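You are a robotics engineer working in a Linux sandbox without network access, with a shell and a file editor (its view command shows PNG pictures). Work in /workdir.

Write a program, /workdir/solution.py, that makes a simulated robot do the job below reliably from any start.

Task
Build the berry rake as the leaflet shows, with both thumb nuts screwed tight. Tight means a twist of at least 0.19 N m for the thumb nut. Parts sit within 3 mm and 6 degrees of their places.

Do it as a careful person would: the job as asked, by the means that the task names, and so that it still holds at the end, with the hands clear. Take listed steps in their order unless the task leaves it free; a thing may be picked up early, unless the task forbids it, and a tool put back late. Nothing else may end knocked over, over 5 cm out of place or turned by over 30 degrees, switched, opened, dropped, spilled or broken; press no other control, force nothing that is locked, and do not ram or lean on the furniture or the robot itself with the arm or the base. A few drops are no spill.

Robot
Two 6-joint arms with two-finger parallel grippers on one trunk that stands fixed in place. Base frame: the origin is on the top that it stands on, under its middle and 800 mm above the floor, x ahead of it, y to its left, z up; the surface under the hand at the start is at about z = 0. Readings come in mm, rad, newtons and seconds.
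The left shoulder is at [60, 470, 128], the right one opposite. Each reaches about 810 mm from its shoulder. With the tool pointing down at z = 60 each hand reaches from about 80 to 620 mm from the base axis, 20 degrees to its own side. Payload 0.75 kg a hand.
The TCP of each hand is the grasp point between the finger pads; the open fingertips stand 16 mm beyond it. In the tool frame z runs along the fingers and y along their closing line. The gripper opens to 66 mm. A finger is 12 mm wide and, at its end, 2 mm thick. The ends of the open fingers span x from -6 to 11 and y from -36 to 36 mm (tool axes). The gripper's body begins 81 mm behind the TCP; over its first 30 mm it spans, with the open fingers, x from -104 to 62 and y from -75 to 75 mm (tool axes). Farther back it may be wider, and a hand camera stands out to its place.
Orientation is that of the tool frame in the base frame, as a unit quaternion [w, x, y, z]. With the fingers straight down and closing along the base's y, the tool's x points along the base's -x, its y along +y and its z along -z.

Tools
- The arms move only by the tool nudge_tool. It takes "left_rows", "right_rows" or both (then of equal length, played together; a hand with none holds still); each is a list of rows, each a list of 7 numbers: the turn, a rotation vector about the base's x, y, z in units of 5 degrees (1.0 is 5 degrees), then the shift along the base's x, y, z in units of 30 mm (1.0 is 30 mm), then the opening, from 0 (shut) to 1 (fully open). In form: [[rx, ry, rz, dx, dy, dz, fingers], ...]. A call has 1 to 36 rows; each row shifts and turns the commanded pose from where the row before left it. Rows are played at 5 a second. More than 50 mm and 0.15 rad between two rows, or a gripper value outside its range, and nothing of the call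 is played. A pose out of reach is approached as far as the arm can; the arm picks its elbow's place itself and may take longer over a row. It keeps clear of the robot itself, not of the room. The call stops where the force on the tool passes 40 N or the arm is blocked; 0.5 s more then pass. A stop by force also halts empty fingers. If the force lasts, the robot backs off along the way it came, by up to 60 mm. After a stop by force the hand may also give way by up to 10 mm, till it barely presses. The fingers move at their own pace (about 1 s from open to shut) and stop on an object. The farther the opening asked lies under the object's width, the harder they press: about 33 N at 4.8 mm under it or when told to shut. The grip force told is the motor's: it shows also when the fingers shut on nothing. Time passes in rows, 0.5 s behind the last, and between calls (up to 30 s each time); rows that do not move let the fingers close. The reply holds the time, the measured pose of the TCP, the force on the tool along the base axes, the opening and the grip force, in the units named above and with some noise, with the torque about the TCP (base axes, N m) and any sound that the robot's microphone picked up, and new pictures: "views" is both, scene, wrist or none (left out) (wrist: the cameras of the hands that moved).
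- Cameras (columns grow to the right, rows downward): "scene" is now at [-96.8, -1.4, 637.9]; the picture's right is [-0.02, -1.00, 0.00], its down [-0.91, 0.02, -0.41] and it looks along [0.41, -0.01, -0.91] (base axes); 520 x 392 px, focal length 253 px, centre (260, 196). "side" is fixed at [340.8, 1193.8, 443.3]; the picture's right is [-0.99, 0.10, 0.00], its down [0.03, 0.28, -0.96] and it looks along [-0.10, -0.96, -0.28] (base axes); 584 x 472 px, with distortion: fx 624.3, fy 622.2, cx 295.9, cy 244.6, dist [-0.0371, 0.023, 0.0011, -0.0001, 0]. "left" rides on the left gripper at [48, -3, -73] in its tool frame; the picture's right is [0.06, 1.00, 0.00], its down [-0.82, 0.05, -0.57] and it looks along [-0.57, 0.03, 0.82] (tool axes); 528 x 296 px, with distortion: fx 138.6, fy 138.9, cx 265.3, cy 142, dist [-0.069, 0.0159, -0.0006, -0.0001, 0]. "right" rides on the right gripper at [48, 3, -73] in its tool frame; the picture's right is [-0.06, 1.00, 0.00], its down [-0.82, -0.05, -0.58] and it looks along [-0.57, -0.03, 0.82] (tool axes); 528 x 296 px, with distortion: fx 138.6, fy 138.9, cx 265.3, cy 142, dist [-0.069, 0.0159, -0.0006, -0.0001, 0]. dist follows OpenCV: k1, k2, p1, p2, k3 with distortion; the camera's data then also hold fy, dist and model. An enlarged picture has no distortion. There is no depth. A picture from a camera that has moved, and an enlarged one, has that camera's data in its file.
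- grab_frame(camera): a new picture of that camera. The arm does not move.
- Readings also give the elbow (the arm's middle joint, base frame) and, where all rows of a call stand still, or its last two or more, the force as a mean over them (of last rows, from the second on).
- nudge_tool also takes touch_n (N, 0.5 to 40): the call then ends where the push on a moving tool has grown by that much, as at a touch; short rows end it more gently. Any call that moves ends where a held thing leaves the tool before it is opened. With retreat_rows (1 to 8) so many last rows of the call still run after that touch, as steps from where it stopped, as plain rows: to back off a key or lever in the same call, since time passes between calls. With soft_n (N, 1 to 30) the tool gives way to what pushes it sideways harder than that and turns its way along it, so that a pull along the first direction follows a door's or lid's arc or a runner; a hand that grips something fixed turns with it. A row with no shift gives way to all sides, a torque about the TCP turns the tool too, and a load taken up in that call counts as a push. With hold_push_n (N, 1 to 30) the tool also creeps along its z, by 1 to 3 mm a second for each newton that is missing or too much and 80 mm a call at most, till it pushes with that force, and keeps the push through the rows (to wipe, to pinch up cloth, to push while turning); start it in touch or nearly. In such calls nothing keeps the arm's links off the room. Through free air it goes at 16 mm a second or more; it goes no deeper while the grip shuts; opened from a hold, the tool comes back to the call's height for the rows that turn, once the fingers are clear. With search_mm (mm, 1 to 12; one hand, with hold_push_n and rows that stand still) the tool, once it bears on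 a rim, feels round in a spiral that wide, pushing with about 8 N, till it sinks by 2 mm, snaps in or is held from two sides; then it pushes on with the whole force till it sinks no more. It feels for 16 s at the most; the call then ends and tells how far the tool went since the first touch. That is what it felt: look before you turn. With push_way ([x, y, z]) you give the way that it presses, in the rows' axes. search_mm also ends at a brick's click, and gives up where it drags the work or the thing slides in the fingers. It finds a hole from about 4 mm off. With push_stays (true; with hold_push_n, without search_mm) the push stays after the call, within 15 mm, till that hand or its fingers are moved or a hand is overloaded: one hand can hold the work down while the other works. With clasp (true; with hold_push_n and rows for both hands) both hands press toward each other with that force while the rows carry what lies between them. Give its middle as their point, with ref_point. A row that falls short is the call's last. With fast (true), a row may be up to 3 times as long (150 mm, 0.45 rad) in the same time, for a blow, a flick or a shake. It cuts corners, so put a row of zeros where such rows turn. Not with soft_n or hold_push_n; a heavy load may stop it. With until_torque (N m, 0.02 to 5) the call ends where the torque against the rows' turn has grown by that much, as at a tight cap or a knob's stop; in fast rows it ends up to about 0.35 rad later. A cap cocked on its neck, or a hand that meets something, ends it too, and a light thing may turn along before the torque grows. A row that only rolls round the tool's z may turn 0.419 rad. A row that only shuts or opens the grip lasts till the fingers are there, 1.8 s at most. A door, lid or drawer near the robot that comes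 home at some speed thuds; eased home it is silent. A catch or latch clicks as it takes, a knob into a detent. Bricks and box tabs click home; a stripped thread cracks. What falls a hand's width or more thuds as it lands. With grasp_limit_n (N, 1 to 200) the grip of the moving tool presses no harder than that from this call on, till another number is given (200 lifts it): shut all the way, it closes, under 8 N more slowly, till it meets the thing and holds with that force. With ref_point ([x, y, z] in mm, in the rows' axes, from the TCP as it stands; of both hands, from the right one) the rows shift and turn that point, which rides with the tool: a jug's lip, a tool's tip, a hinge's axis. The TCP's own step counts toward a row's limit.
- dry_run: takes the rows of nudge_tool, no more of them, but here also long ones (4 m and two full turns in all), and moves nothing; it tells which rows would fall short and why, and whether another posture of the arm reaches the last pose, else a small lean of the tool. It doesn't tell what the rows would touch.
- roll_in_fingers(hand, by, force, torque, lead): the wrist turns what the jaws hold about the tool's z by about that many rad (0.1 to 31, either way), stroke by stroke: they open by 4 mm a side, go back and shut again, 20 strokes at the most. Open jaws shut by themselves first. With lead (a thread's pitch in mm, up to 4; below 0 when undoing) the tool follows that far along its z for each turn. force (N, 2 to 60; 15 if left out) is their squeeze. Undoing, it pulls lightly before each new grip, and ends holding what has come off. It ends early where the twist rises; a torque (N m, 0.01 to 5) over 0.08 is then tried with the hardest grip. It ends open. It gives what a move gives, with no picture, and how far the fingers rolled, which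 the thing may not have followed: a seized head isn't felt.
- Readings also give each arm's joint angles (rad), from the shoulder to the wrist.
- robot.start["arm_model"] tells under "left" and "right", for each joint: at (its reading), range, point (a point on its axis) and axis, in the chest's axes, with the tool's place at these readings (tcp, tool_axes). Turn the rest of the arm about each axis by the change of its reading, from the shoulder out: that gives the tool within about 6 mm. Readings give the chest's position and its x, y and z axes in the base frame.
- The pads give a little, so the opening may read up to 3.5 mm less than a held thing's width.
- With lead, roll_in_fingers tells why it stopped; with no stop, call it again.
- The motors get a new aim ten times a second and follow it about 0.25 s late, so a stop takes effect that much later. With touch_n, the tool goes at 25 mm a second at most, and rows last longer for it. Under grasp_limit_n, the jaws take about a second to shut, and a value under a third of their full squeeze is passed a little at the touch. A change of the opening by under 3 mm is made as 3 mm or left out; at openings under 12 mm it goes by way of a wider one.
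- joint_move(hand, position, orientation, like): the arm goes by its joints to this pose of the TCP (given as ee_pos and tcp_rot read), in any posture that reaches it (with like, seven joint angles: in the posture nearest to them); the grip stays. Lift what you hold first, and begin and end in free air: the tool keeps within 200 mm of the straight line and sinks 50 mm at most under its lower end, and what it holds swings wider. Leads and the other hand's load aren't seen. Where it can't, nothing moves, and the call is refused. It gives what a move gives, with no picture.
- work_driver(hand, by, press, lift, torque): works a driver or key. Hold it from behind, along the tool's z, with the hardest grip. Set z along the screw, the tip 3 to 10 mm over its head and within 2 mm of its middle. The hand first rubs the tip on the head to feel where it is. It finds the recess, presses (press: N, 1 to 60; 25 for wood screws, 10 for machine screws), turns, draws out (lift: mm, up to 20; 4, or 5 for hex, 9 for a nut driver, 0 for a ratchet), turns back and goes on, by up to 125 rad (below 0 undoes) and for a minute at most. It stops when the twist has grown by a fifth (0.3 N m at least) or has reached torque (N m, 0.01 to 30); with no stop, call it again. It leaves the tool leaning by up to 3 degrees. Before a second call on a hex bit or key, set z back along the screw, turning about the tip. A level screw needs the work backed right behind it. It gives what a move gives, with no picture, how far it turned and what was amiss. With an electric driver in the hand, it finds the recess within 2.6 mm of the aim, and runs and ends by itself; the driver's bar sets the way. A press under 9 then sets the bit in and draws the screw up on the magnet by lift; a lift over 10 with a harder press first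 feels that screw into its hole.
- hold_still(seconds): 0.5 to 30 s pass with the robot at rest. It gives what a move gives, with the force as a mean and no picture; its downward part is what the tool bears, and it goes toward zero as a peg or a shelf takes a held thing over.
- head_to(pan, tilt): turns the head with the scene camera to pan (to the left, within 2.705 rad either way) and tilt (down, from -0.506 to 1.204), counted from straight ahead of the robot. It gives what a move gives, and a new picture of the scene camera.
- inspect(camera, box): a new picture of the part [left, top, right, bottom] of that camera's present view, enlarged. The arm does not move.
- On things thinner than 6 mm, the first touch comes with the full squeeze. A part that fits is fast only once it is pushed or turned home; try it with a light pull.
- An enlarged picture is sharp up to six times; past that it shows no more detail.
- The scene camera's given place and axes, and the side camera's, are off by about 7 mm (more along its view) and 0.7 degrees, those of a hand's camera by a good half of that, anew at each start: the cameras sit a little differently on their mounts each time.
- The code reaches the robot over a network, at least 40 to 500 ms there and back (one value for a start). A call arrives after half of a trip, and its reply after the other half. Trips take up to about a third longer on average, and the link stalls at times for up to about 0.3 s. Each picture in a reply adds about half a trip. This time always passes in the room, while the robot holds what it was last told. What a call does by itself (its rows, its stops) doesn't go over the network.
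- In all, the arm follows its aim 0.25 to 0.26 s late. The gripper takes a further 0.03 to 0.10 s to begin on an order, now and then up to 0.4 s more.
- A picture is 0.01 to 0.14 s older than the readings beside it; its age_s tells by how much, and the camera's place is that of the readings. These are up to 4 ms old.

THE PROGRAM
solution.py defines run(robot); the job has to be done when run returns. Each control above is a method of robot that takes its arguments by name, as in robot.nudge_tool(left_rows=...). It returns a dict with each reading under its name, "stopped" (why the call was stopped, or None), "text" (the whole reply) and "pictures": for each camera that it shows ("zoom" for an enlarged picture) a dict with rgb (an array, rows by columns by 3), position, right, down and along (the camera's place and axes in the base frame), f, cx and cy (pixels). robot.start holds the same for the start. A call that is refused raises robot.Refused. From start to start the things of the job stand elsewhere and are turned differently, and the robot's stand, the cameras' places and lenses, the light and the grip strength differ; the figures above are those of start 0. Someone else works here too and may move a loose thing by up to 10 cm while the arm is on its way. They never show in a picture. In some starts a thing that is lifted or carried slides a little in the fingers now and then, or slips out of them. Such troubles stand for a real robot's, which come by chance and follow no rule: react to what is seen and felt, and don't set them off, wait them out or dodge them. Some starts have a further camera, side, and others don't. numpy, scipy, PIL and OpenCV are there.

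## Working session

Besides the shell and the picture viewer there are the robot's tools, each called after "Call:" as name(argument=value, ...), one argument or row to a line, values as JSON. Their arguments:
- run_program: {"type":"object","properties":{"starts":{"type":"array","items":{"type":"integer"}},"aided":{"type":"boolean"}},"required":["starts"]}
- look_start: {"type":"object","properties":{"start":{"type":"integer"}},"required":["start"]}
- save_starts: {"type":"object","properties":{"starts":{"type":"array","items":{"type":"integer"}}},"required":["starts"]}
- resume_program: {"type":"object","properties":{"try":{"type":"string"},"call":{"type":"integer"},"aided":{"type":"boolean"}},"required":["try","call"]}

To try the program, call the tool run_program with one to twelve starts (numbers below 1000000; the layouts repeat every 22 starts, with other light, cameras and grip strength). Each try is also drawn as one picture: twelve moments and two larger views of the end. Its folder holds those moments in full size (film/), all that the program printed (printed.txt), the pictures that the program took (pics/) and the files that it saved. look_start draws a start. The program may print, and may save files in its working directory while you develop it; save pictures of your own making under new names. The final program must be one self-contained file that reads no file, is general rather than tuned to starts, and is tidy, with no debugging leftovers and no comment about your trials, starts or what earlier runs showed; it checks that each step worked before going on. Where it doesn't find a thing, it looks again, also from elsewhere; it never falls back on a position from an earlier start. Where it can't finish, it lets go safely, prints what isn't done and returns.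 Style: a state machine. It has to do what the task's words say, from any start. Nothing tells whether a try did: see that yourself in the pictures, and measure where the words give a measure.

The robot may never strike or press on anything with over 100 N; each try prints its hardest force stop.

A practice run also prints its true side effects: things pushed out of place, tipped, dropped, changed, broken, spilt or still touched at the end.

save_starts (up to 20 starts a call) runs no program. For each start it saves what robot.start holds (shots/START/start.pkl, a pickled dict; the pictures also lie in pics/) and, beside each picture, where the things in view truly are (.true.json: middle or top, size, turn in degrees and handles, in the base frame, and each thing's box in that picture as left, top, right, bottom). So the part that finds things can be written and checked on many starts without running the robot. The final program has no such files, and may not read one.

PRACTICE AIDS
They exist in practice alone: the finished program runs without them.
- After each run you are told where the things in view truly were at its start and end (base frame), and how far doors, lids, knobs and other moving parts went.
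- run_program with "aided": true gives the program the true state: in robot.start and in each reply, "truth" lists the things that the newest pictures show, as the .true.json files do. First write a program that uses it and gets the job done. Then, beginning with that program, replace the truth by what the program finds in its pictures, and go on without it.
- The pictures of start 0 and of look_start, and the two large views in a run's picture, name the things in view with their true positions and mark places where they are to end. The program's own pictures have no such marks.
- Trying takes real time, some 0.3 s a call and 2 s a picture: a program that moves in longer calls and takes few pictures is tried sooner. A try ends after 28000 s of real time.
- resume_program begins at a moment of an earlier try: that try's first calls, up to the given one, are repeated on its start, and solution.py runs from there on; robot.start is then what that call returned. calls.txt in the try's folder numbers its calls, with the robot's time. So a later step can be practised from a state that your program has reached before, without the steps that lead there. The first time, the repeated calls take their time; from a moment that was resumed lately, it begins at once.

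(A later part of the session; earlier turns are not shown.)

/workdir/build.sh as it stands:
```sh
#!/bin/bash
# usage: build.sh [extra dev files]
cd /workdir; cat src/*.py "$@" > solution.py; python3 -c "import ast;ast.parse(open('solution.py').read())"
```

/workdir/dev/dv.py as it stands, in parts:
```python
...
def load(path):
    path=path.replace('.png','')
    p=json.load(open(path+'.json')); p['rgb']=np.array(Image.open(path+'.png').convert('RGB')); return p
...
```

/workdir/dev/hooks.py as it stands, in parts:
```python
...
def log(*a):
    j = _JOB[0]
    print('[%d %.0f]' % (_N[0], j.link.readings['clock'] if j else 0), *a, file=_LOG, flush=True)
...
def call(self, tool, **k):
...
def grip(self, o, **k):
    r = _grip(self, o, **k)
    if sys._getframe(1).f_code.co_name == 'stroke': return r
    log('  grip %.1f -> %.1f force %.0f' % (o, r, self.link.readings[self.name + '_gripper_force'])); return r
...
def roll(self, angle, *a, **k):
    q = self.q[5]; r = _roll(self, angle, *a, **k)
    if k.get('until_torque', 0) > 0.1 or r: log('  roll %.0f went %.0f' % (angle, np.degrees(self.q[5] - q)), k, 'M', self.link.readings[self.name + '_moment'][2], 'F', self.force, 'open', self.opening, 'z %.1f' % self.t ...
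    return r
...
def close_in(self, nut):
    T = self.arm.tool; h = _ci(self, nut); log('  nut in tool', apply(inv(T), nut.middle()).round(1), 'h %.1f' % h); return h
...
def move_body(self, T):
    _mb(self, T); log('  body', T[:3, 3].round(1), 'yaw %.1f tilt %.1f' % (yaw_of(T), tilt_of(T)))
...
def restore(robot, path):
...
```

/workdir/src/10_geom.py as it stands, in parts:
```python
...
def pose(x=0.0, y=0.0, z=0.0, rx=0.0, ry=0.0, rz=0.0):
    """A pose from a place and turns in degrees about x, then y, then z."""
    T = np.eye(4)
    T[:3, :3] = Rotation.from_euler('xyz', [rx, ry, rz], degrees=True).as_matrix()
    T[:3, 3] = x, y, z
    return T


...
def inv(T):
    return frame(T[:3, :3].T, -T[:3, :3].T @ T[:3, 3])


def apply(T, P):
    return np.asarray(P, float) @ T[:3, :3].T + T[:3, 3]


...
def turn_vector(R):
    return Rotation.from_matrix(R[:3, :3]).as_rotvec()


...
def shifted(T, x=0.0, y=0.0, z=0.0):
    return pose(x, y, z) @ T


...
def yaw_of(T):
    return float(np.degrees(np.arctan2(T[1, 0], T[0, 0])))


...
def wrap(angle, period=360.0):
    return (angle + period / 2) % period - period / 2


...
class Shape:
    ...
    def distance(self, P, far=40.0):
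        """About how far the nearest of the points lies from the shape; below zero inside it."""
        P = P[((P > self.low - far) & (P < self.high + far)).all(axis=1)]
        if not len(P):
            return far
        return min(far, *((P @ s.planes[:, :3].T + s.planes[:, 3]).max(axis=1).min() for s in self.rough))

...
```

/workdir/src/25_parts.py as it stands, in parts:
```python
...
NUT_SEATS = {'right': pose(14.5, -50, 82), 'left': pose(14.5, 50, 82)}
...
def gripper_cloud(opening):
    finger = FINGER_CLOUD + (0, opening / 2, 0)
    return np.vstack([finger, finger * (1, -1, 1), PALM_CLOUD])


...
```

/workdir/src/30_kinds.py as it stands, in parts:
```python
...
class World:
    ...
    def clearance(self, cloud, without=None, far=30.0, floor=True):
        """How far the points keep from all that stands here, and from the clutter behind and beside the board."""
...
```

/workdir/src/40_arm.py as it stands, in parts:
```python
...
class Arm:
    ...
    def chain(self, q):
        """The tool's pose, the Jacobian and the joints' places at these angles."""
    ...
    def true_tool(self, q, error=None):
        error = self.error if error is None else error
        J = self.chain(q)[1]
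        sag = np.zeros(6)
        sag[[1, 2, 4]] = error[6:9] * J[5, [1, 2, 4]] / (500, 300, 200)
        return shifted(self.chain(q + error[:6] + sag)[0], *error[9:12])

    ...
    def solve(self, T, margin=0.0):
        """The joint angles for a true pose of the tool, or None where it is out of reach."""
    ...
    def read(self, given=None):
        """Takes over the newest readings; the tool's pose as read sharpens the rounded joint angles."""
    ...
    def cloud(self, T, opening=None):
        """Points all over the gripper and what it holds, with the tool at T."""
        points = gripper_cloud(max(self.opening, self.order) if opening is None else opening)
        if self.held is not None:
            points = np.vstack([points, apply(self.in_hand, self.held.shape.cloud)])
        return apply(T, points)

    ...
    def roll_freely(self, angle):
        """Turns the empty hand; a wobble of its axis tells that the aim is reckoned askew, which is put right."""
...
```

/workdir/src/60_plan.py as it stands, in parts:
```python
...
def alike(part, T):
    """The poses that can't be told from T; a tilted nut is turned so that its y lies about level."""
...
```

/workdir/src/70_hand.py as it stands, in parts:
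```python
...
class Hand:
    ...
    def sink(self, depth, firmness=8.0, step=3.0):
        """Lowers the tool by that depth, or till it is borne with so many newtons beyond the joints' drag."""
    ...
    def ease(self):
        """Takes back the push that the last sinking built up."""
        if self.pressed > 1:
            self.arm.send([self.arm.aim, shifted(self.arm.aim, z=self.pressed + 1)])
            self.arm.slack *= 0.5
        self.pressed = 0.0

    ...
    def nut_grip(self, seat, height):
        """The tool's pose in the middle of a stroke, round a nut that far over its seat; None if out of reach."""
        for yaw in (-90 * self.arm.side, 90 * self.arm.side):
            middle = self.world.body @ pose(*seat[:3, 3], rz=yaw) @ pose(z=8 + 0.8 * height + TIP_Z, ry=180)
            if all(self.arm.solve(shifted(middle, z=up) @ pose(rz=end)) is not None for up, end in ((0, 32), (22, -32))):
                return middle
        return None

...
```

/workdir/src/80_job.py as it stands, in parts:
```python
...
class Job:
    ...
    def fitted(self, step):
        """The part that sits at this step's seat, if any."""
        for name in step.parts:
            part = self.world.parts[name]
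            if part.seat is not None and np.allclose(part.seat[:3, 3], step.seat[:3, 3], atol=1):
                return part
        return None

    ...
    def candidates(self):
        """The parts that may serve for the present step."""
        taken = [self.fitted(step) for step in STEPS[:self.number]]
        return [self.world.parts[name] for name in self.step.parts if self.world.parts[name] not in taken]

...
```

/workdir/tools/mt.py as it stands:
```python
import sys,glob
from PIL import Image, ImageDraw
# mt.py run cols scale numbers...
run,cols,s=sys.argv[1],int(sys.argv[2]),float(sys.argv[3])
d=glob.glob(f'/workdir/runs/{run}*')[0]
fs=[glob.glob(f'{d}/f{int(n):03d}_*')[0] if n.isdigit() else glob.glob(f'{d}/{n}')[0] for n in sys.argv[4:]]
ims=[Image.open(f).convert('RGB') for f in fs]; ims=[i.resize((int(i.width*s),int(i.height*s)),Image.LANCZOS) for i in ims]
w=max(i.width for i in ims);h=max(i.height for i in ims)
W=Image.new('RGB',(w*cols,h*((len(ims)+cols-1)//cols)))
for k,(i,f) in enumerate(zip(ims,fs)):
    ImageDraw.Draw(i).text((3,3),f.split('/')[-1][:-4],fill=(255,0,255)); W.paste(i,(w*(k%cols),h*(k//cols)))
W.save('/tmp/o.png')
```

```bash
cd /workdir && grep -v "fit f" runs/022_start21/log.txt | cut -c1-150; grep -A45 "PICK far" runs/021_start21/log.txt | cut -c1-130 | tail -36
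```

```text
[475 774]   grip 31.0 -> 31.2 force 0
[475 774]   body [ 341.5 -249.6   13. ] yaw -10.3 tilt 0.0
[477 774]   body [ 341.7 -249.7   13. ] yaw -10.3 tilt 0.1
[478 776]   nut in tool [-0.2  0.4 16.5] h 0.0
[484 784] free [-0.08, -0.05, 0.12, 0.11, 0.04]
[485 785]   grip 0.0 -> 25.0 force 33
[487 787] gripped [0.09, 0.06] 25.0 [-2.1 -0.5  0.5] 32.9
[488 789] pressed 0.08 [-0.4 -0.2  1.8]
[489 790]    3.0 lag 0.95 M 0.110 F [0. 1. 2.] z 119.4 25.0
[490 792]    5.9 lag 1.04 M 0.050 F [0. 1. 2.] z 119.5 25.0
[491 793]    9.2 lag 0.85 M 0.040 F [-1. -1. -0.] z 119.4 25.0
[492 794]    12.1 lag 0.92 M 0.070 F [-0.  1.  2.] z 119.4 25.0
[493 796]    15.2 lag 0.89 M 0.070 F [-1.  0.  1.] z 119.4 25.0
[494 798]    18.4 lag 0.78 M 0.050 F [0. 0. 2.] z 119.3 25.0
[495 799]    21.5 lag 0.80 M 0.040 F [-0. -1.  1.] z 119.4 25.0
[496 800]    24.8 lag 0.68 M 0.060 F [0. 0. 3.] z 119.5 25.0
[497 802]    27.5 lag 0.92 M 0.110 F [-2. -2.  3.] z 119.4 25.0
[498 803]    30.8 lag 0.88 M 0.080 F [-1.  0.  2.] z 119.2 25.0
[499 804]    33.7 lag 0.93 M 0.080 F [1. 0. 3.] z 119.4 25.0
[500 806]    36.9 lag 0.76 M 0.110 F [-1.  0.  1.] z 119.2 25.0
[501 807]    39.5 lag 1.13 M 0.030 F [-1. -2.  2.] z 119.1 24.6
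[502 809]    42.5 lag 1.18 M 0.080 F [-0. -1.  1.] z 119.1 24.6
[503 810]    45.6 lag 1.10 M 0.090 F [ 1. -1.  1.] z 119.0 24.6
[504 812]    48.8 lag 0.92 M 0.060 F [ 1. -1.  0.] z 119.1 24.6
[506 814] held [0.05, 0.07]
[507 815]   grip 31.0 -> 31.2 force 0
[508 816] released -0.02
[511 817]   body [ 341.8 -250.1   13. ] yaw -10.4 tilt 0.1
[512 819]   nut in tool [ 1.3  0.2 16. ] h 0.0
[518 826] free [-0.06, -0.08, 0.09, 0.07, 0.11]
[519 828]   grip 0.0 -> 25.0 force 33
[521 830] gripped [0.01, 0.05] 25.0 [-1.1  0.4  1.1] 33.2
[522 832] pressed 0.01 [0.4 1.1 0.8]
[523 833]    2.4 lag 1.54 M 0.120 F [3. 2. 5.] z 118.8 24.6
[524 834]    5.2 lag 1.66 M 0.120 F [1. 2. 4.] z 118.8 24.6
[525 836]    8.9 lag 0.98 M 0.140 F [0. 1. 0.] z 118.7 24.6
[526 837]    11.7 lag 1.31 M 0.230 F [-0. -2. -0.] z 118.7 24.2
[527 839]    14.8 lag 1.18 M 0.050 F [-1.  0.  1.] z 118.8 24.2
[528 840]    17.9 lag 1.16 M 0.080 F [-3. -3.  0.] z 118.7 24.2
[529 841]    20.4 lag 1.62 M 0.240 F [-1. -1.  1.] z 118.6 24.2
[530 843]    23.7 lag 1.37 M 0.230 F [-2. -1.  0.] z 118.6 24.2
[532 845] held [0.19, 0.22]
[533 846]   grip 31.0 -> 31.2 force 0
[534 847] released 0.07
[537 848]   body [ 345.4 -251.4   13. ] yaw -14.4 tilt 0.1
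[539 851]   nut in tool [ 1.3 -0.6 15.8] h 0.0
[545 858] free [-0.06, -0.03, 0.16, 0.12, 0.1]
[546 860]   grip 0.0 -> 24.6 force 33
[548 862] gripped [0.0, 0.02] 24.6 [ 3.   2.2 -0.8] 32.7
[549 863] pressed 0.04 [1.4 0.9 2.3]
[550 865]    2.8 lag 1.21 M 0.160 F [1. 1. 4.] z 118.6 24.2
[551 866]    6.0 lag 1.17 M 0.190 F [-1. -1.  1.] z 118.8 24.2
[552 868]    8.9 lag 1.32 M 0.240 F [-2. -1.  1.] z 118.8 24.2
[553 869]    11.8 lag 1.49 M 0.210 F [1. 0. 1.] z 118.8 24.2
[554 870]    14.8 lag 1.60 M 0.260 F [2. 1. 2.] z 118.8 24.2
[555 872]    17.8 lag 1.60 M 0.260 F [2. 2. 2.] z 118.9 24.2
[556 873]    21.3 lag 1.26 M 0.180 F [ 3. -0.  1.] z 118.9 24.2
[557 875]    24.2 lag 1.41 M 0.260 F [2. 1. 2.] z 118.8 24.2
[559 877] held [0.19, 0.21]
[560 878]   grip 31.0 -> 31.2 force 0
[561 880] released 0.1
[205 247]   settle True 6 [[0.1, -0.3, -0.6], [0.1, -0.4, -0.5]]
[207 247]   fit f056_sight_held.jpg match 0.55 n 205 [-0.06  2.01  0.5  -0.11  0.16  0.97]
[208 247]   fit f057_sight_rake.jpg match 0.53 n 1226 [ 0.32  0.48 -2.26  5.59  4.56 -0.27]
[208 247]   body [ 338.  -251.2   12.8] yaw -3.8 tilt 0.1
[210 250]   settle True 2 [[0.5, 0.2, -0.3], [0.5, 0.2, -0.1]]
[211 251]      sink 3.0>0.6 [1.3 1.2] F [-4. -2. 21.]
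[212 252]      sink 3.0>2.5 [2.1 0.8] F [-5. -1. 22.]
[213 253]      sink 2.9>2.1 [2.5 0.8] F [-2. -1. 22.]
[214 254]      slot_in 0.6>0.6 [3.9 0.3] F [ 5.  6. 14.]
[215 255]      slot_in 0.0>2.1 [-0.6 -2.1] F [4. 6. 9.]
[216 256]      slot_in -1.7>0.3 [-1.5 -1.9] F [-3. -4. 14.]
[217 257]      slot_in -1.8>0.4 [-1.9 -1.9] F [-6. -6. 12.]
[218 258]      slot_in -1.1>0.5 [-3.3 -1.4] F [-10.  -8.  12.]
[219 259]      sink 3.0>0.2 [0.2 0.2] F [-7. -6. 20.]
[221 260]   fit f058_sight_held.jpg match 0.45 n 127 [-0.25 -3.05  0.09  0.09  0.57  0.7 ]
[222 262]      slot_in -10.7>-2.1 [ 1.  -1.3] F [-3. -1. -4.]
[224 262]   fit f059_sight_held.jpg match 0.50 n 211 [-0.01 -1.43 -0.11  3.35 -0.23  1.48]
[225 262]   fit f060_sight_rake.jpg match 0.50 n 1243 [ 0.22  0.54 -1.95  7.09  4.31 -0.25]
[225 262]   body [ 345.  -246.8   12.9] yaw -6.3 tilt 0.1
[229 268]   settle True 4 [[1.2, -0.0, 0.5], [1.2, 0.1, 0.6]]
[230 269]      sink 3.0>0.2 [1.4 1.1] F [2. 1. 3.]
[231 270]      sink 3.0>1.6 [0.3 1.3] F [0. 1. 2.]
[232 271]      sink 3.0>2.5 [-0.4  0.4] F [1. 1. 4.]
[233 272]      sink 2.5>1.5 [0.2 0.3] F [2. 1. 5.]
[234 273]      sink 0.9>0.4 [0.5 0.2] F [0. 1. 5.]
[235 274]      slot_in 0.3>0.6 [1.1 0.4] F [6. 6. 1.]
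[236 275]      slot_in -0.3>0.4 [-1.9 -0.1] F [ 6.  7. -1.]
[237 276]      slot_in -0.5>1.2 [-3.3 -0.4] F [-6. -4. -1.]
[238 277]      slot_in -1.5>-1.0 [ 0.3 -0.8] F [-5. -5. -1.]
[239 278]      slot_in 0.4>0.8 [ 1.  -1.4] F [-6. -5. -2.]
[240 279]      sink 3.0>2.4 [1.5 0.4] F [-1.  0.  1.]
[241 280]      sink 2.8>1.5 [2.  0.8] F [1. 1. 3.]
[242 281]      sink 1.3>0.7 [0.7 0.5] F [1. 1. 3.]
[244 282]   fit f061_sight_held.jpg match 0.45 n 132 [-0.18 -2.    0.38  1.03 -0.21  0.05]
[245 283]   grip 20.0 -> 19.9 force 0
[246 285] == VERIFY 
```

```bash
cd /workdir && cat > dev/x1.py <<'E'
def truth(job, tag):
    t = job.link.call('grab_frame', camera='right')['truth']; t = t if isinstance(t, list) else t['things']
    b = [x for x in t if x['name'] == 'rake body']; n = [x for x in t if x['name'] == 'thumb nut' and x['centre'][2] > 80]
    h = [x for x in t if x['name'] == 'rake handle']
    if tag == 'start': log(n, b, h)
    log('  TRUE', tag, 'rel', [wrap(x['yaw'] - b[0]['yaw']) for x in n] if b else None, [x['centre'] for x in n], 'body', b and b[0]['yaw'], h and h[0]['centre'][2])
def run(robot):
    job, _ = restore(robot, '/workdir/runs/021_start21/state_474.pkl')
    hand = job.hands['right']; arm = hand.arm; link = job.link; nut = job.fitted(job.step)
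    arm.aim, arm.slack = arm.chain(arm.q)[0], np.zeros(6)
    truth(job, 'start')
    arm.grip(31)
    truth(job, 'opened')
    job.world.move_body(pose(341.5, -249.6, 13, rz=-10.3))
    def go(press, sweep, pace, torque, phase=0, **k):
        hand.close_in(nut)
        arm.roll_freely(np.degrees(turn_vector(inv(arm.tool) @ hand.nut_grip(nut.seat, 0))[2]) - 28 + phase)
        truth(job, 'back')
        arm.grip(0, **k)
        if press: hand.sink(4, press, 2.0)
        truth(job, 'gripped %.1f' % arm.opening)
        stopped = arm.roll(sweep, pace, until_torque=torque)
        truth(job, 'turned')
        if stopped: hand.pressed = 0
        hand.ease(); arm.grip(31)
    go(0, 56, 7.6, 0.101)
    go(0, 56, 7.6, 0.101)
    for ph in (0, 10, 20): go(8, 27, 3, 0.205, ph)
    for ph in (0, 10, 20): go(8, 27, 3, 0.205, ph, grasp_limit_n=27)
    go(8, 27, 3, 0.26, 0, grasp_limit_n=27)
    go(8, 27, 3, 0.3, 0, grasp_limit_n=200)
E
./build.sh dev/hooks.py dev/x1.py
```

```text
(no output)
```

Call:
resume_program(
  try="021_start21",
  call=636,
  aided=true,
)

```text
start 21: the program ran to its end; ended at 895 s after 137 calls; force stops 0; side effects: none; picture: runs/023_start21/film.png
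truly, at the start (base frame, mm): steel comb middle [263.0, -105.0, 20.0], turned -90.0 degrees; red side middle [383.0, -15.0, 41.0], turned -90.0 degrees; red side middle [328.0, -15.0, 41.0], turned -90.0 degrees; blue gate middle [223.0, -405.0, 30.0], turned -90.0 degrees; top board middle [363.0, -427.0, 28.0], turned -90.0 degrees; rake handle middle [346.0, -555.0, 42.0], turned 0.0 degrees; thumb nut middle [268.0, 17.0, 21.0], turned -141.0 degrees; thumb nut middle [208.0, -2.0, 21.0], turned -11.0 degrees; measuring jug middle [475.0, 440.0, 73.0], turned 0.0 degrees; plant label middle [328.0, 435.0, 1.0], turned -90.0 degrees; ball of twine middle [332.0, 348.0, 35.0], turned -96.0 degrees; dry leaf middle [426.0, 639.0, 2.0], turned -48.0 degrees; measuring spoon middle [510.0, 306.0, 4.0], turned -25.0 degrees; potting scoop middle [214.0, 326.0, 21.0], turned -79.0 degrees; small spray bottle trigger middle [280.0, -714.0, 180.0], turned to -0.0 degrees (shut 0.0, open 20.0); berry rake leaflet middle [525.0, -355.0, 133.0], turned -90.0 degrees
truly, at the end (base frame, mm): steel comb middle [266.0, -226.0, 30.0], turned -107.0 degrees; red side middle [331.0, -177.0, 51.0], turned -17.0 degrees; red side middle [292.0, -301.0, 51.0], turned -17.0 degrees; blue gate middle [322.0, -244.0, 60.0], turned -107.0 degrees; top board middle [342.0, -248.0, 84.0], turned -107.0 degrees; rake handle middle [356.0, -253.0, 118.0], turned -107.0 degrees; thumb nut middle [341.0, -301.0, 102.0], turned 65.0 degrees; thumb nut middle [208.0, -2.0, 21.0], turned -11.0 degrees; rake body middle [342.0, -249.0, 62.0], turned -107.0 degrees; rake parts board middle [298.0, -255.0, 15.0], turned -90.0 degrees; berry rake leaflet middle [525.0, -355.0, 133.0],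 turned -90.0 degrees; potting scoop middle [214.0, 326.0, 21.0], turned -79.0 degrees; ball of twine middle [332.0, 348.0, 35.0], turned -96.0 degrees; plant label middle [328.0, 435.0, 1.0], turned -90.0 degrees; measuring jug middle [475.0, 440.0, 73.0], turned 0.0 degrees; grow bag rim middle [129.0, 836.0, 193.0]
truly, parts that move: small spray bottle trigger turns from 0 (shut) to 20 (open) degrees: -0 at the start, -0 to -0 on the way, -0 at the end
```

```bash
cd /workdir; grep -v "fit f\|body \[\|TEXT\|STOPPED\|settle" runs/023_start21/log.txt | sed 's/np.float64//g' | cut -c1-400
```

```text
[475 773] [{'name': 'thumb nut', 'centre': [344.0, -299.0, 103.0], 'size': [26.0, 26.0, 16.0], 'yaw': 121.0, 'tilt': 0, 'foot_top_z': [95.0, 111.0]}] [{'name': 'rake body', 'centre': [338.0, -248.0, 62.0], 'size': [152.0, 115.0, 98.0], 'yaw': -99.0, 'tilt': 0, 'foot_top_z': [13.0, 111.0]}] [{'name': 'rake handle', 'centre': [353.0, -249.0, 118.0], 'size': [124.0, 90.0, 58.0], 'yaw': -99.0, 'tilt':
[475 773]   TRUE start rel [-140.0] [[344.0, -299.0, 103.0]] body -99.0 118.0
[476 775]   grip 31.0 -> 31.2 force 0
[477 775]   TRUE opened rel [-138.0] [[344.0, -299.0, 103.0]] body -99.0 118.0
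[480 776]   nut in tool [ 0.   0.5 16.5] h 0.0
[482 777]   TRUE back rel [-133.0] [[344.0, -299.0, 103.0]] body -99.0 118.0
[483 779]   grip 0.0 -> 24.6 force 33
[484 779]   TRUE gripped 24.6 rel [-132.0] [[343.0, -300.0, 103.0]] body -100.0 118.0
[485 780]   roll 56 went 10 {'until_torque': 0.101} M -0.21 F [2.1 2.5 0.6] open 24.6 z 119.4 True
[486 780]   TRUE turned rel [-144.0] [[344.0, -300.0, 103.0]] body -100.0 118.0
[487 782]   grip 31.0 -> 31.6 force 0
[491 784]   nut in tool [ 1.6  0.3 16. ] h 0.4
[493 785]   TRUE back rel [-139.0] [[344.0, -300.0, 103.0]] body -100.0 118.0
[494 787]   grip 0.0 -> 24.6 force 33
[495 787]   TRUE gripped 24.6 rel [-139.0] [[344.0, -300.0, 103.0]] body -100.0 118.0
[496 788]   roll 56 went 17 {'until_torque': 0.101} M -0.24 F [0.4 0.7 0.1] open 24.2 z 118.4 True
[497 788]   TRUE turned rel [-149.0] [[344.0, -300.0, 103.0]] body -104.0 118.0
[498 790]   grip 31.0 -> 31.2 force 0
[501 791]   nut in tool [ 0.7  0.8 15.5] h 0.0
[503 792]   TRUE back rel [-149.0] [[344.0, -300.0, 102.0]] body -104.0 118.0
[504 794]   grip 0.0 -> 25.0 force 33
[505 795]      sink 2.0>0.0 [-0. -0.] F [-1.  0. 10.]
[506 796]      sink 2.0>0.1 [ 0.2 -0.1] F [-3. -0. 12.]
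[507 796]   TRUE gripped 25.0 rel [-149.0] [[343.0, -300.0, 102.0]] body -104.0 118.0
[508 801]   roll 27 went 27 {'until_torque': 0.205} M 0.27 F [-2.  -2.8  9.2] open 24.6 z 117.3 False
[509 801]   TRUE turned rel [-162.0] [[344.0, -300.0, 102.0]] body -104.0 118.0
[511 803]   grip 31.0 -> 31.2 force 0
[517 808]   nut in tool [ 1.6 -0.  14.3] h 0.0
[519 809]   TRUE back rel [-162.0] [[343.0, -300.0, 102.0]] body -105.0 118.0
[520 810]   grip 0.0 -> 25.0 force 33
[521 811]      sink 2.0>0.0 [ 0.1 -0. ] F [-2. -1.  5.]
[522 812]      sink 2.0>0.1 [ 0.1 -0. ] F [-2.  1. 12.]
[523 812]   TRUE gripped 25.0 rel [-162.0] [[342.0, -301.0, 102.0]] body -105.0 118.0
[524 816]   roll 27 went 22 {'until_torque': 0.205} M -0.1 F [0.4 1.1 2.2] open 24.6 z 118.6 True
[525 816]   TRUE turned rel [-167.0] [[343.0, -300.0, 102.0]] body -105.0 118.0
[526 818]   grip 31.0 -> 31.6 force 0
[529 819]   nut in tool [ 1.3  0.6 15.6] h 0.0
[531 820]   TRUE back rel [-167.0] [[342.0, -300.0, 102.0]] body -105.0 118.0
[532 822]   grip 0.0 -> 25.0 force 33
[533 823]      sink 2.0>0.1 [0.2 0.1] F [ 1.  1. 10.]
[534 824]      sink 2.0>0.1 [0.2 0.1] F [-1.  0. 13.]
[535 824]   TRUE gripped 25.0 rel [-167.0] [[342.0, -300.0, 102.0]] body -105.0 118.0
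[536 827]   roll 27 went 15 {'until_torque': 0.205} M -0.15 F [1.  0.7 3.2] open 24.6 z 117.3 True
[537 827]   TRUE turned rel [-169.0] [[342.0, -300.0, 102.0]] body -105.0 118.0
[538 828]   grip 31.0 -> 31.6 force 0
[542 831]   nut in tool [ 2.3  0.6 14.4] h 0.0
[544 832]   TRUE back rel [-169.0] [[342.0, -300.0, 102.0]] body -105.0 118.0
[545 834]   grip 0.0 -> 24.6 force 24
[546 835]      sink 2.0>0.2 [0.2 0.1] F [-4. -2.  7.]
[547 836]      sink 2.0>0.1 [0.4 0.1] F [-7. -3. 11.]
[548 837]      sink 2.0>-0.0 [0.6 0.3] F [-5. -3. 15.]
[549 837]   TRUE gripped 24.6 rel [-169.0] [[341.0, -301.0, 102.0]] body -106.0 118.0
[550 839]   roll 27 went 9 {'until_torque': 0.205} M -0.12 F [0.7 1.8 2.6] open 24.6 z 117.5 True
[551 839]   TRUE turned rel [-170.0] [[342.0, -300.0, 102.0]] body -106.0 118.0
[552 840]   grip 31.0 -> 30.4 force 0
[557 844]   nut in tool [ 1.1  0.4 14.5] h 0.1
[559 844]   TRUE back rel [-170.0] [[342.0, -300.0, 102.0]] body -106.0 118.0
[560 846]   grip 0.0 -> 24.6 force 26
[561 847]      sink 2.0>0.2 [0.  0.1] F [1. 1. 8.]
[562 848]      sink 2.0>0.0 [0.1 0.1] F [-0. -1. 14.]
[563 848]   TRUE gripped 24.6 rel [-170.0] [[342.0, -300.0, 102.0]] body -106.0 118.0
[564 852]   roll 27 went 27 {'until_torque': 0.205} M 0.27 F [-0.5 -2.3  4.1] open 24.6 z 117.8 False
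[565 852]   TRUE turned rel [-172.0] [[341.0, -300.0, 102.0]] body -106.0 118.0
[567 854]   grip 31.0 -> 31.6 force 0
[570 855]   nut in tool [ 1.1 -0.2 14.9] h 0.0
[572 856]   TRUE back rel [-171.0] [[340.0, -301.0, 102.0]] body -107.0 118.0
[573 858]   grip 0.0 -> 25.0 force 25
[574 859]      sink 2.0>0.1 [-0.  -0.1] F [2. 2. 6.]
[575 860]      sink 2.0>0.1 [0.2 0. ] F [ 1.  2. 10.]
[576 861]      sink 2.0>-0.0 [ 0.2 -0. ] F [-1. -0. 13.]
[577 861]   TRUE gripped 25.0 rel [-171.0] [[340.0, -301.0, 102.0]] body -107.0 118.0
[578 864]   roll 27 went 21 {'until_torque': 0.205} M -0.13 F [1.2 0.8 2.8] open 24.6 z 116.0 True
[579 864]   TRUE turned rel [-173.0] [[340.0, -301.0, 102.0]] body -107.0 118.0
[580 865]   grip 31.0 -> 30.4 force 0
[585 869]   nut in tool [ 3.   0.6 12.9] h 0.0
[587 870]   TRUE back rel [-173.0] [[340.0, -301.0, 102.0]] body -107.0 118.0
[588 871]   grip 0.0 -> 24.6 force 26
[589 872]      sink 2.0>0.2 [0.4 0.2] F [0. 1. 9.]
[590 873]      sink 2.0>0.1 [0.5 0.2] F [-2. -0.  8.]
[591 874]      sink 2.0>0.1 [0.6 0.2] F [-4.  0. 13.]
[592 874]   TRUE gripped 24.6 rel [-173.0] [[341.0, -301.0, 102.0]] body -106.0 118.0
[593 879]   roll 27 went 27 {'until_torque': 0.26} M 0.16 F [-3.3 -2.5 11.8] open 24.6 z 117.5 False
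[594 879]   TRUE turned rel [-177.0] [[342.0, -300.0, 102.0]] body -106.0 118.0
[596 881]   grip 31.0 -> 31.6 force 0
[600 884]   nut in tool [-4.2 -0.1 14.9] h 0.0
[602 885]   TRUE back rel [-177.0] [[342.0, -300.0, 102.0]] body -106.0 118.0
[603 886]   grip 0.0 -> 24.6 force 34
[604 887]      sink 2.0>0.1 [0.1 0.1] F [-1. -0.  4.]
[605 888]      sink 2.0>0.2 [0.2 0.2] F [-1. -0.  8.]
[606 889]      sink 2.0>-0.0 [0.2 0.2] F [-1. -0. 14.]
[607 889]   TRUE gripped 24.6 rel [-177.0] [[342.0, -300.0, 102.0]] body -106.0 118.0
[608 893]   roll 27 went 26 {'until_torque': 0.3} M 0.4 F [-0.1 -0.5 10.1] open 24.6 z 118.4 False
[609 893]   TRUE turned rel [172.0] [[343.0, -300.0, 102.0]] body -107.0 118.0
[611 895]   grip 31.0 -> 31.6 force 0
```

```bash
cd /workdir
ls runs/021_start28/state_7* runs/021_start27/state_4*; cat > dev/off.py <<'E'
import glob,os,pickle,time
for f in sorted(glob.glob('/workdir/src/*.py')): exec(open(f).read())
os.makedirs('/tmp/off',exist_ok=True); os.chdir('/tmp/off')
exec(open('/workdir/dev/hooks.py').read())
print=_print
def offline(path):
    class R: start=pickle.load(open(path,'rb'))['start']; Refused=Exception
    job,st=restore(R,path)
    for h in job.hands.values(): h.arm.q=h.arm.solve(h.rest); h.arm.tool=h.arm.true_tool(h.arm.q)
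    return job
E
cat > /tmp/t.py <<'E'
exec(open('/workdir/dev/off.py').read())
job=offline(sorted(glob.glob('/workdir/runs/021_start28/state_7*'))[-1]); w=job.world
print({k:(None if p.T is None else p.T[:3,3].round(), p.seat is not None) for k,p in w.parts.items()})
nut=[p for p in job.candidates()][0]
goal=w.body@NUT_SEATS['left']
for h in job.hands.values():
    arm=h.arm; print(arm.name,arm.error[9:12],np.degrees(arm.error[:9]))
    for pinch in [p for p in nut.kind.pinches if p.cost==0][:1]:
        for T in alike(nut,goal):
            tool=T@pinch.tool
            fingers=gripper_cloud(33.5)
            print(round(yaw_of(tool@pose(ry=180))), arm.solve(tool,1) is not None, arm.solve(shifted(tool,z=26),1) is not None, round(np.linalg.norm(apply(shifted(tool,z=26), (0, 0, -200)) - arm.error[9:12] - arm.shoulder)), [round(w.clearance(apply(shifted(tool, z=up), fingers), nut),1) for up in (0, 12, 30)])
job=offline(sorted(glob.glob('/workdir/runs/021_start27/state_4*'))[1]); w=job.world; t=job.transfer
print(t.start[:3,3], yaw_of(t.start@t.pinch.tool@pose(ry=180)))
arm=t.arm
for up in (45,40,30,25,0):
    T=shifted(t.start@t.pinch.tool,z=up); print(up,arm.solve(T) is not None,w.clearance(arm.cloud(T)), w.MAST.distance(arm.cloud(T)), np.linalg.norm(apply(T, (0, 0, -200)) - arm.error[9:12] - arm.shoulder))
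E
python3 /tmp/t.py
```

```text
runs/021_start27/state_400.pkl
runs/021_start27/state_405.pkl
runs/021_start27/state_406.pkl
runs/021_start27/state_408.pkl
runs/021_start27/state_409.pkl
runs/021_start27/state_411.pkl
runs/021_start27/state_412.pkl
runs/021_start27/state_414.pkl
runs/021_start27/state_415.pkl
runs/021_start27/state_417.pkl
runs/021_start28/state_724.pkl
runs/021_start28/state_728.pkl
runs/021_start28/state_729.pkl
runs/021_start28/state_730.pkl
runs/021_start28/state_731.pkl
runs/021_start28/state_732.pkl
runs/021_start28/state_733.pkl
runs/021_start28/state_734.pkl
runs/021_start28/state_735.pkl
runs/021_start28/state_79.pkl
{'comb': (array([184., 201.,   9.]), False), 'near side': (array([324., 181.,  13.]), False), 'far side': (array([379., 181.,  13.]), False), 'gate': (array([ 216., -208.,   43.]), False), 'top': (array([ 356., -231.,   23.]), False), 'handle': (array([ 338., -359.,   13.]), False), 'first nut': (array([276., 296.,   0.]), False), 'second nut': (array([274.,  96.,  12.]), False)}
right [-3.51 -3.5   0.02] [-0.73 -0.01  0.25  1.29  1.18  1.76  0.13  0.05  0.09]
90 True True 587 [np.float64(13.6), np.float64(13.6), np.float64(25.2)]
left [5.4  0.24 0.04] [ 0.   -0.17  0.34  1.61  1.45 -0.69  0.17  0.04  0.17]
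90 True True 591 [np.float64(13.6), np.float64(13.6), np.float64(25.2)]
[120.58  75.76  -0.45] 150.9080564788254
45 True 30.0 40.0 566.6015355038833
40 True 28.21349081831486 40.0 565.3838843864864
30 True 20.629056464204965 40.0 563.0738939971723
25 True 16.836839287150013 40.0 561.9820698116018
0 True 5.9794119223712965 36.10734230399834 557.164275804452
```

```bash
cd /workdir && sed -i "s#sorted(glob.glob('/workdir/runs/021_start28/state_7\*'))\[-1\]#'/workdir/runs/021_start28/state_731.pkl'#" /tmp/t.py && python3 /tmp/t.py 2>&1 | sed 's/np.float64//g' | head -28
```

```text
{'comb': (array([273., -54.,  23.]), True), 'near side': (array([ 282., -120.,   23.]), True), 'far side': (array([286.,  11.,  23.]), True), 'gate': (array([295., -55.,  73.]), True), 'top': (array([316., -55.,  79.]), True), 'handle': (array([331., -56.,  89.]), True), 'first nut': (array([276., 296.,   0.]), False), 'second nut': (array([ 329., -106.,   95.]), True)}
right [-3.51 -3.5   0.02] [-0.73 -0.01  0.25  1.29  1.18  1.76  0.13  0.05  0.09]
-2 True True 585 [(4.4), (9.3), (16.0)]
28 True True 585 [(-0.7), (5.3), (14.4)]
58 True True 585 [(4.4), (9.7), (18.1)]
88 True True 585 [(8.0), (14.0), (26.1)]
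118 True True 585 [(4.4), (9.7), (18.1)]
148 True True 585 [(-0.7), (5.3), (14.4)]
178 True True 585 [(4.4), (9.3), (16.0)]
-152 True True 585 [(1.7), (7.3), (15.5)]
-122 False False 585 [(8.0), (13.7), (22.0)]
-92 True True 585 [(8.0), (14.0), (26.1)]
-62 True True 585 [(8.0), (13.7), (22.0)]
-32 True True 585 [(1.7), (7.3), (15.5)]
left [5.4  0.24 0.04] [ 0.   -0.17  0.34  1.61  1.45 -0.69  0.17  0.04  0.17]
-2 True True 587 [(4.4), (9.3), (16.0)]
28 True True 587 [(-0.7), (5.3), (14.4)]
58 True True 587 [(4.4), (9.7), (18.1)]
88 True True 587 [(8.0), (14.0), (26.1)]
118 False False 587 [(4.4), (9.7), (18.1)]
148 True True 587 [(-0.7), (5.3), (14.4)]
178 True True 587 [(4.4), (9.3), (16.0)]
-152 True True 587 [(1.7), (7.3), (15.5)]
-122 True True 587 [(8.0), (13.7), (22.0)]
-92 True True 587 [(8.0), (14.0), (26.1)]
-62 True True 587 [(8.0), (13.7), (22.0)]
-32 True True 587 [(1.7), (7.3), (15.5)]
[120.58  75.76  -0.45] 150.9080564788254
```

```bash
cd /workdir && python3 - <<'E'
import json,glob
for s in range(20):
    ts={}
    for f in glob.glob(f'shots/{s}/pics/*.true.json'):
        j=json.load(open(f)); j=j if isinstance(j,list) else j['things']
        for t in j:
            if t['name'] in('thumb nut','steel comb','rake parts board'): ts[tuple(t['centre'])]=t
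    print(s,' | '.join('%s %s y%d t%d'%(t['name'].split()[-1],[int(x) for x in t['centre']],t['yaw'],t.get('tilt',0)) for t in sorted(ts.values(),key=lambda t:t['name'])))
E
grep "identify\|confirm" runs/021_start28/log.txt | sed -n '1,6p;$p' | cut -c1-150
```

```text
0 board [298, -55, 15] y-90 t0 | comb [224, 170, 20] y-94 t0 | nut [233, -68, 21] y179 t0 | nut [264, 350, 8] y-109 t0
1 comb [227, -75, 20] y-90 t0 | nut [263, 126, 8] y93 t0 | nut [287, 8, 21] y-174 t0
2 board [298, -105, 15] y-90 t0 | comb [263, 45, 20] y-90 t0 | nut [169, 158, 8] y-155 t0 | nut [318, 278, 8] y-63 t0
3 board [298, -55, 15] y-90 t0 | comb [216, 124, 20] y98 t0 | nut [249, 288, 21] y-153 t0 | nut [245, 345, 8] y45 t0
4 board [298, -55, 15] y-90 t0 | comb [263, 95, 20] y-90 t0 | nut [160, 129, 8] y149 t0 | nut [278, 242, 21] y-70 t0
5 board [298, -155, 15] y-90 t0 | comb [236, -4, 20] y-10 t0 | nut [174, 114, 11] y175 t41 | nut [128, 72, 8] y140 t0
6 board [298, -55, 15] y-90 t0 | comb [150, 203, 12] y-92 t12 | nut [271, 293, 21] y-51 t0 | nut [278, 99, 21] y29 t0
7 board [298, -155, 15] y-90 t0 | comb [245, 39, 20] y10 t0 | nut [154, 89, 8] y137 t0 | nut [283, 171, 21] y-5 t0
8 board [298, -155, 15] y-90 t0 | comb [238, 2, 20] y109 t0 | nut [287, 158, 21] y81 t0 | nut [265, 251, 8] y29 t0
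9 comb [263, -55, 20] y-90 t0 | nut [169, 51, 13] y-109 t90 | nut [233, 167, 8] y-20 t0
10 board [298, -255, 15] y-90 t0 | comb [230, -9, 20] y96 t0 | nut [254, 142, 8] y-137 t0 | nut [290, 79, 21] y-175 t0
11 comb [263, -105, 20] y-90 t0 | nut [231, -208, 21] y135 t0 | nut [144, -70, 8] y-13 t0
12 comb [139, -89, 14] y-7 t8 | nut [316, 110, 8] y120 t0 | nut [282, 5, 21] y144 t0
13 board [298, -205, 15] y-90 t0 | comb [237, -47, 20] y-78 t0 | nut [126, 56, 8] y107 t0 | nut [274, 166, 8] y-85 t0
14 board [298, -55, 15] y-90 t0 | comb [263, 95, 20] y-90 t0 | nut [289, 331, 8] y83 t0 | nut [283, 208, 21] y-34 t0
15 board [298, -55, 15] y-90 t0 | comb [180, 136, 20] y-97 t0 | nut [263, 188, 21] y102 t0 | nut [296, 335, 8] y147 t0
16 comb [263, -105, 20] y-90 t0 | nut [175, -82, 10] y-19 t32 | nut [271, -16, 21] y47 t0
17 board [298, -155, 15] y-90 t0 | comb [143, 119, 18] y155 t14 | nut [252, -21, 21] y108 t0 | nut [246, 241, 8] y-180 t0
18 board [298, -155, 15] y-90 t0 | comb [263, -5, 20] y-90 t0 | nut [282, 169, 21] y74 t0 | nut [243, 117, 21] y-107 t0
19 board [298, -255, 15] y-90 t0 | comb [263, -105, 20] y-90 t0 | nut [302, 136, 8] y45 t0 | nut [293, 0, 21] y-62 t0
[10 11]   identify f003_identify.jpg comb match 0.54 n 1024 [147.82 201.73   8.61] yaw -3 tilt 12
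[13 11]   identify f004_identify.jpg first nut match 0.71 n 60 [275.49 296.17   8.14] yaw 0 tilt 1
[16 11]   identify f005_identify.jpg second nut match 0.71 n 62 [274.36  95.83  19.56] yaw 0 tilt 0
[80 137]   fit f021_confirm.jpg match 0.54 n 1020 [-0.1  -0.09 -0.05 -0.13 -0.09  0.32]
[81 137]   fit f022_confirm.jpg match 0.75 n 50 [-0.09 -0.17  0.04  0.01 -0.05  0.14]
[82 137]   fit f023_confirm.jpg match 0.73 n 62 [-0.04 -0.06  0.01  0.05  0.01 -0.09]
[736 1164]   fit f150_confirm.jpg match 0.76 n 50 [-0.06 -0.19  0.04  0.03 -0.05  0.17]
```

```bash
cd /workdir && grep -A24 "PICK far" runs/021_start21/log.txt | cut -c1-130 | head -25; python3 tools/mt.py 021_start21 2 0.8 52 54 56 58 >/dev/null
```

```text
[175 208] == PICK far side right cost 1.3 lean 0 yaw -91 ->[ 300.26 -190.79   22.68]
[178 216]   fit f051_sight_part.jpg match 0.77 n 129 [ 0.44 -0.23  0.1   0.17  0.39  0.86]
[180 218]   fit f052_sight_part.jpg match 0.79 n 127 [-0.06  0.03 -0.   -0.12 -0.02 -0.01]
[190 229]   settle False 9 [[-1.7, -1.2, 0.8]]
[191 230]   grip 0.0 -> 6.6 force 33
[193 232]   fit f053_sight_held.jpg match 0.74 n 123 [-0.2  -0.22 -0.18  0.31  0.08 -0.1 ]
[193 232] == FIT 
[198 240]   fit f054_sight_held.jpg match 0.47 n 216 [-0.15 -3.34  0.42  0.29 -0.09 -1.76]
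[199 240]   fit f055_sight_rake.jpg match 0.55 n 1272 [ 0.3   0.34 -0.38  0.5   0.17 -0.31]
[199 240]   body [ 332.4 -256.1   12.8] yaw -1.1 tilt 0.1
[205 247]   settle True 6 [[0.1, -0.3, -0.6], [0.1, -0.4, -0.5]]
[207 247]   fit f056_sight_held.jpg match 0.55 n 205 [-0.06  2.01  0.5  -0.11  0.16  0.97]
[208 247]   fit f057_sight_rake.jpg match 0.53 n 1226 [ 0.32  0.48 -2.26  5.59  4.56 -0.27]
[208 247]   body [ 338.  -251.2   12.8] yaw -3.8 tilt 0.1
[210 250]   settle True 2 [[0.5, 0.2, -0.3], [0.5, 0.2, -0.1]]
[211 251]      sink 3.0>0.6 [1.3 1.2] F [-4. -2. 21.]
[212 252]      sink 3.0>2.5 [2.1 0.8] F [-5. -1. 22.]
[213 253]      sink 2.9>2.1 [2.5 0.8] F [-2. -1. 22.]
[214 254]      slot_in 0.6>0.6 [3.9 0.3] F [ 5.  6. 14.]
[215 255]      slot_in 0.0>2.1 [-0.6 -2.1] F [4. 6. 9.]
[216 256]      slot_in -1.7>0.3 [-1.5 -1.9] F [-3. -4. 14.]
[217 257]      slot_in -1.8>0.4 [-1.9 -1.9] F [-6. -6. 12.]
[218 258]      slot_in -1.1>0.5 [-3.3 -1.4] F [-10.  -8.  12.]
[219 259]      sink 3.0>0.2 [0.2 0.2] F [-7. -6. 20.]
[221 260]   fit f058_sight_held.jpg match 0.45 n 127 [-0.25 -3.05  0.09  0.09  0.57  0.7 ]
```

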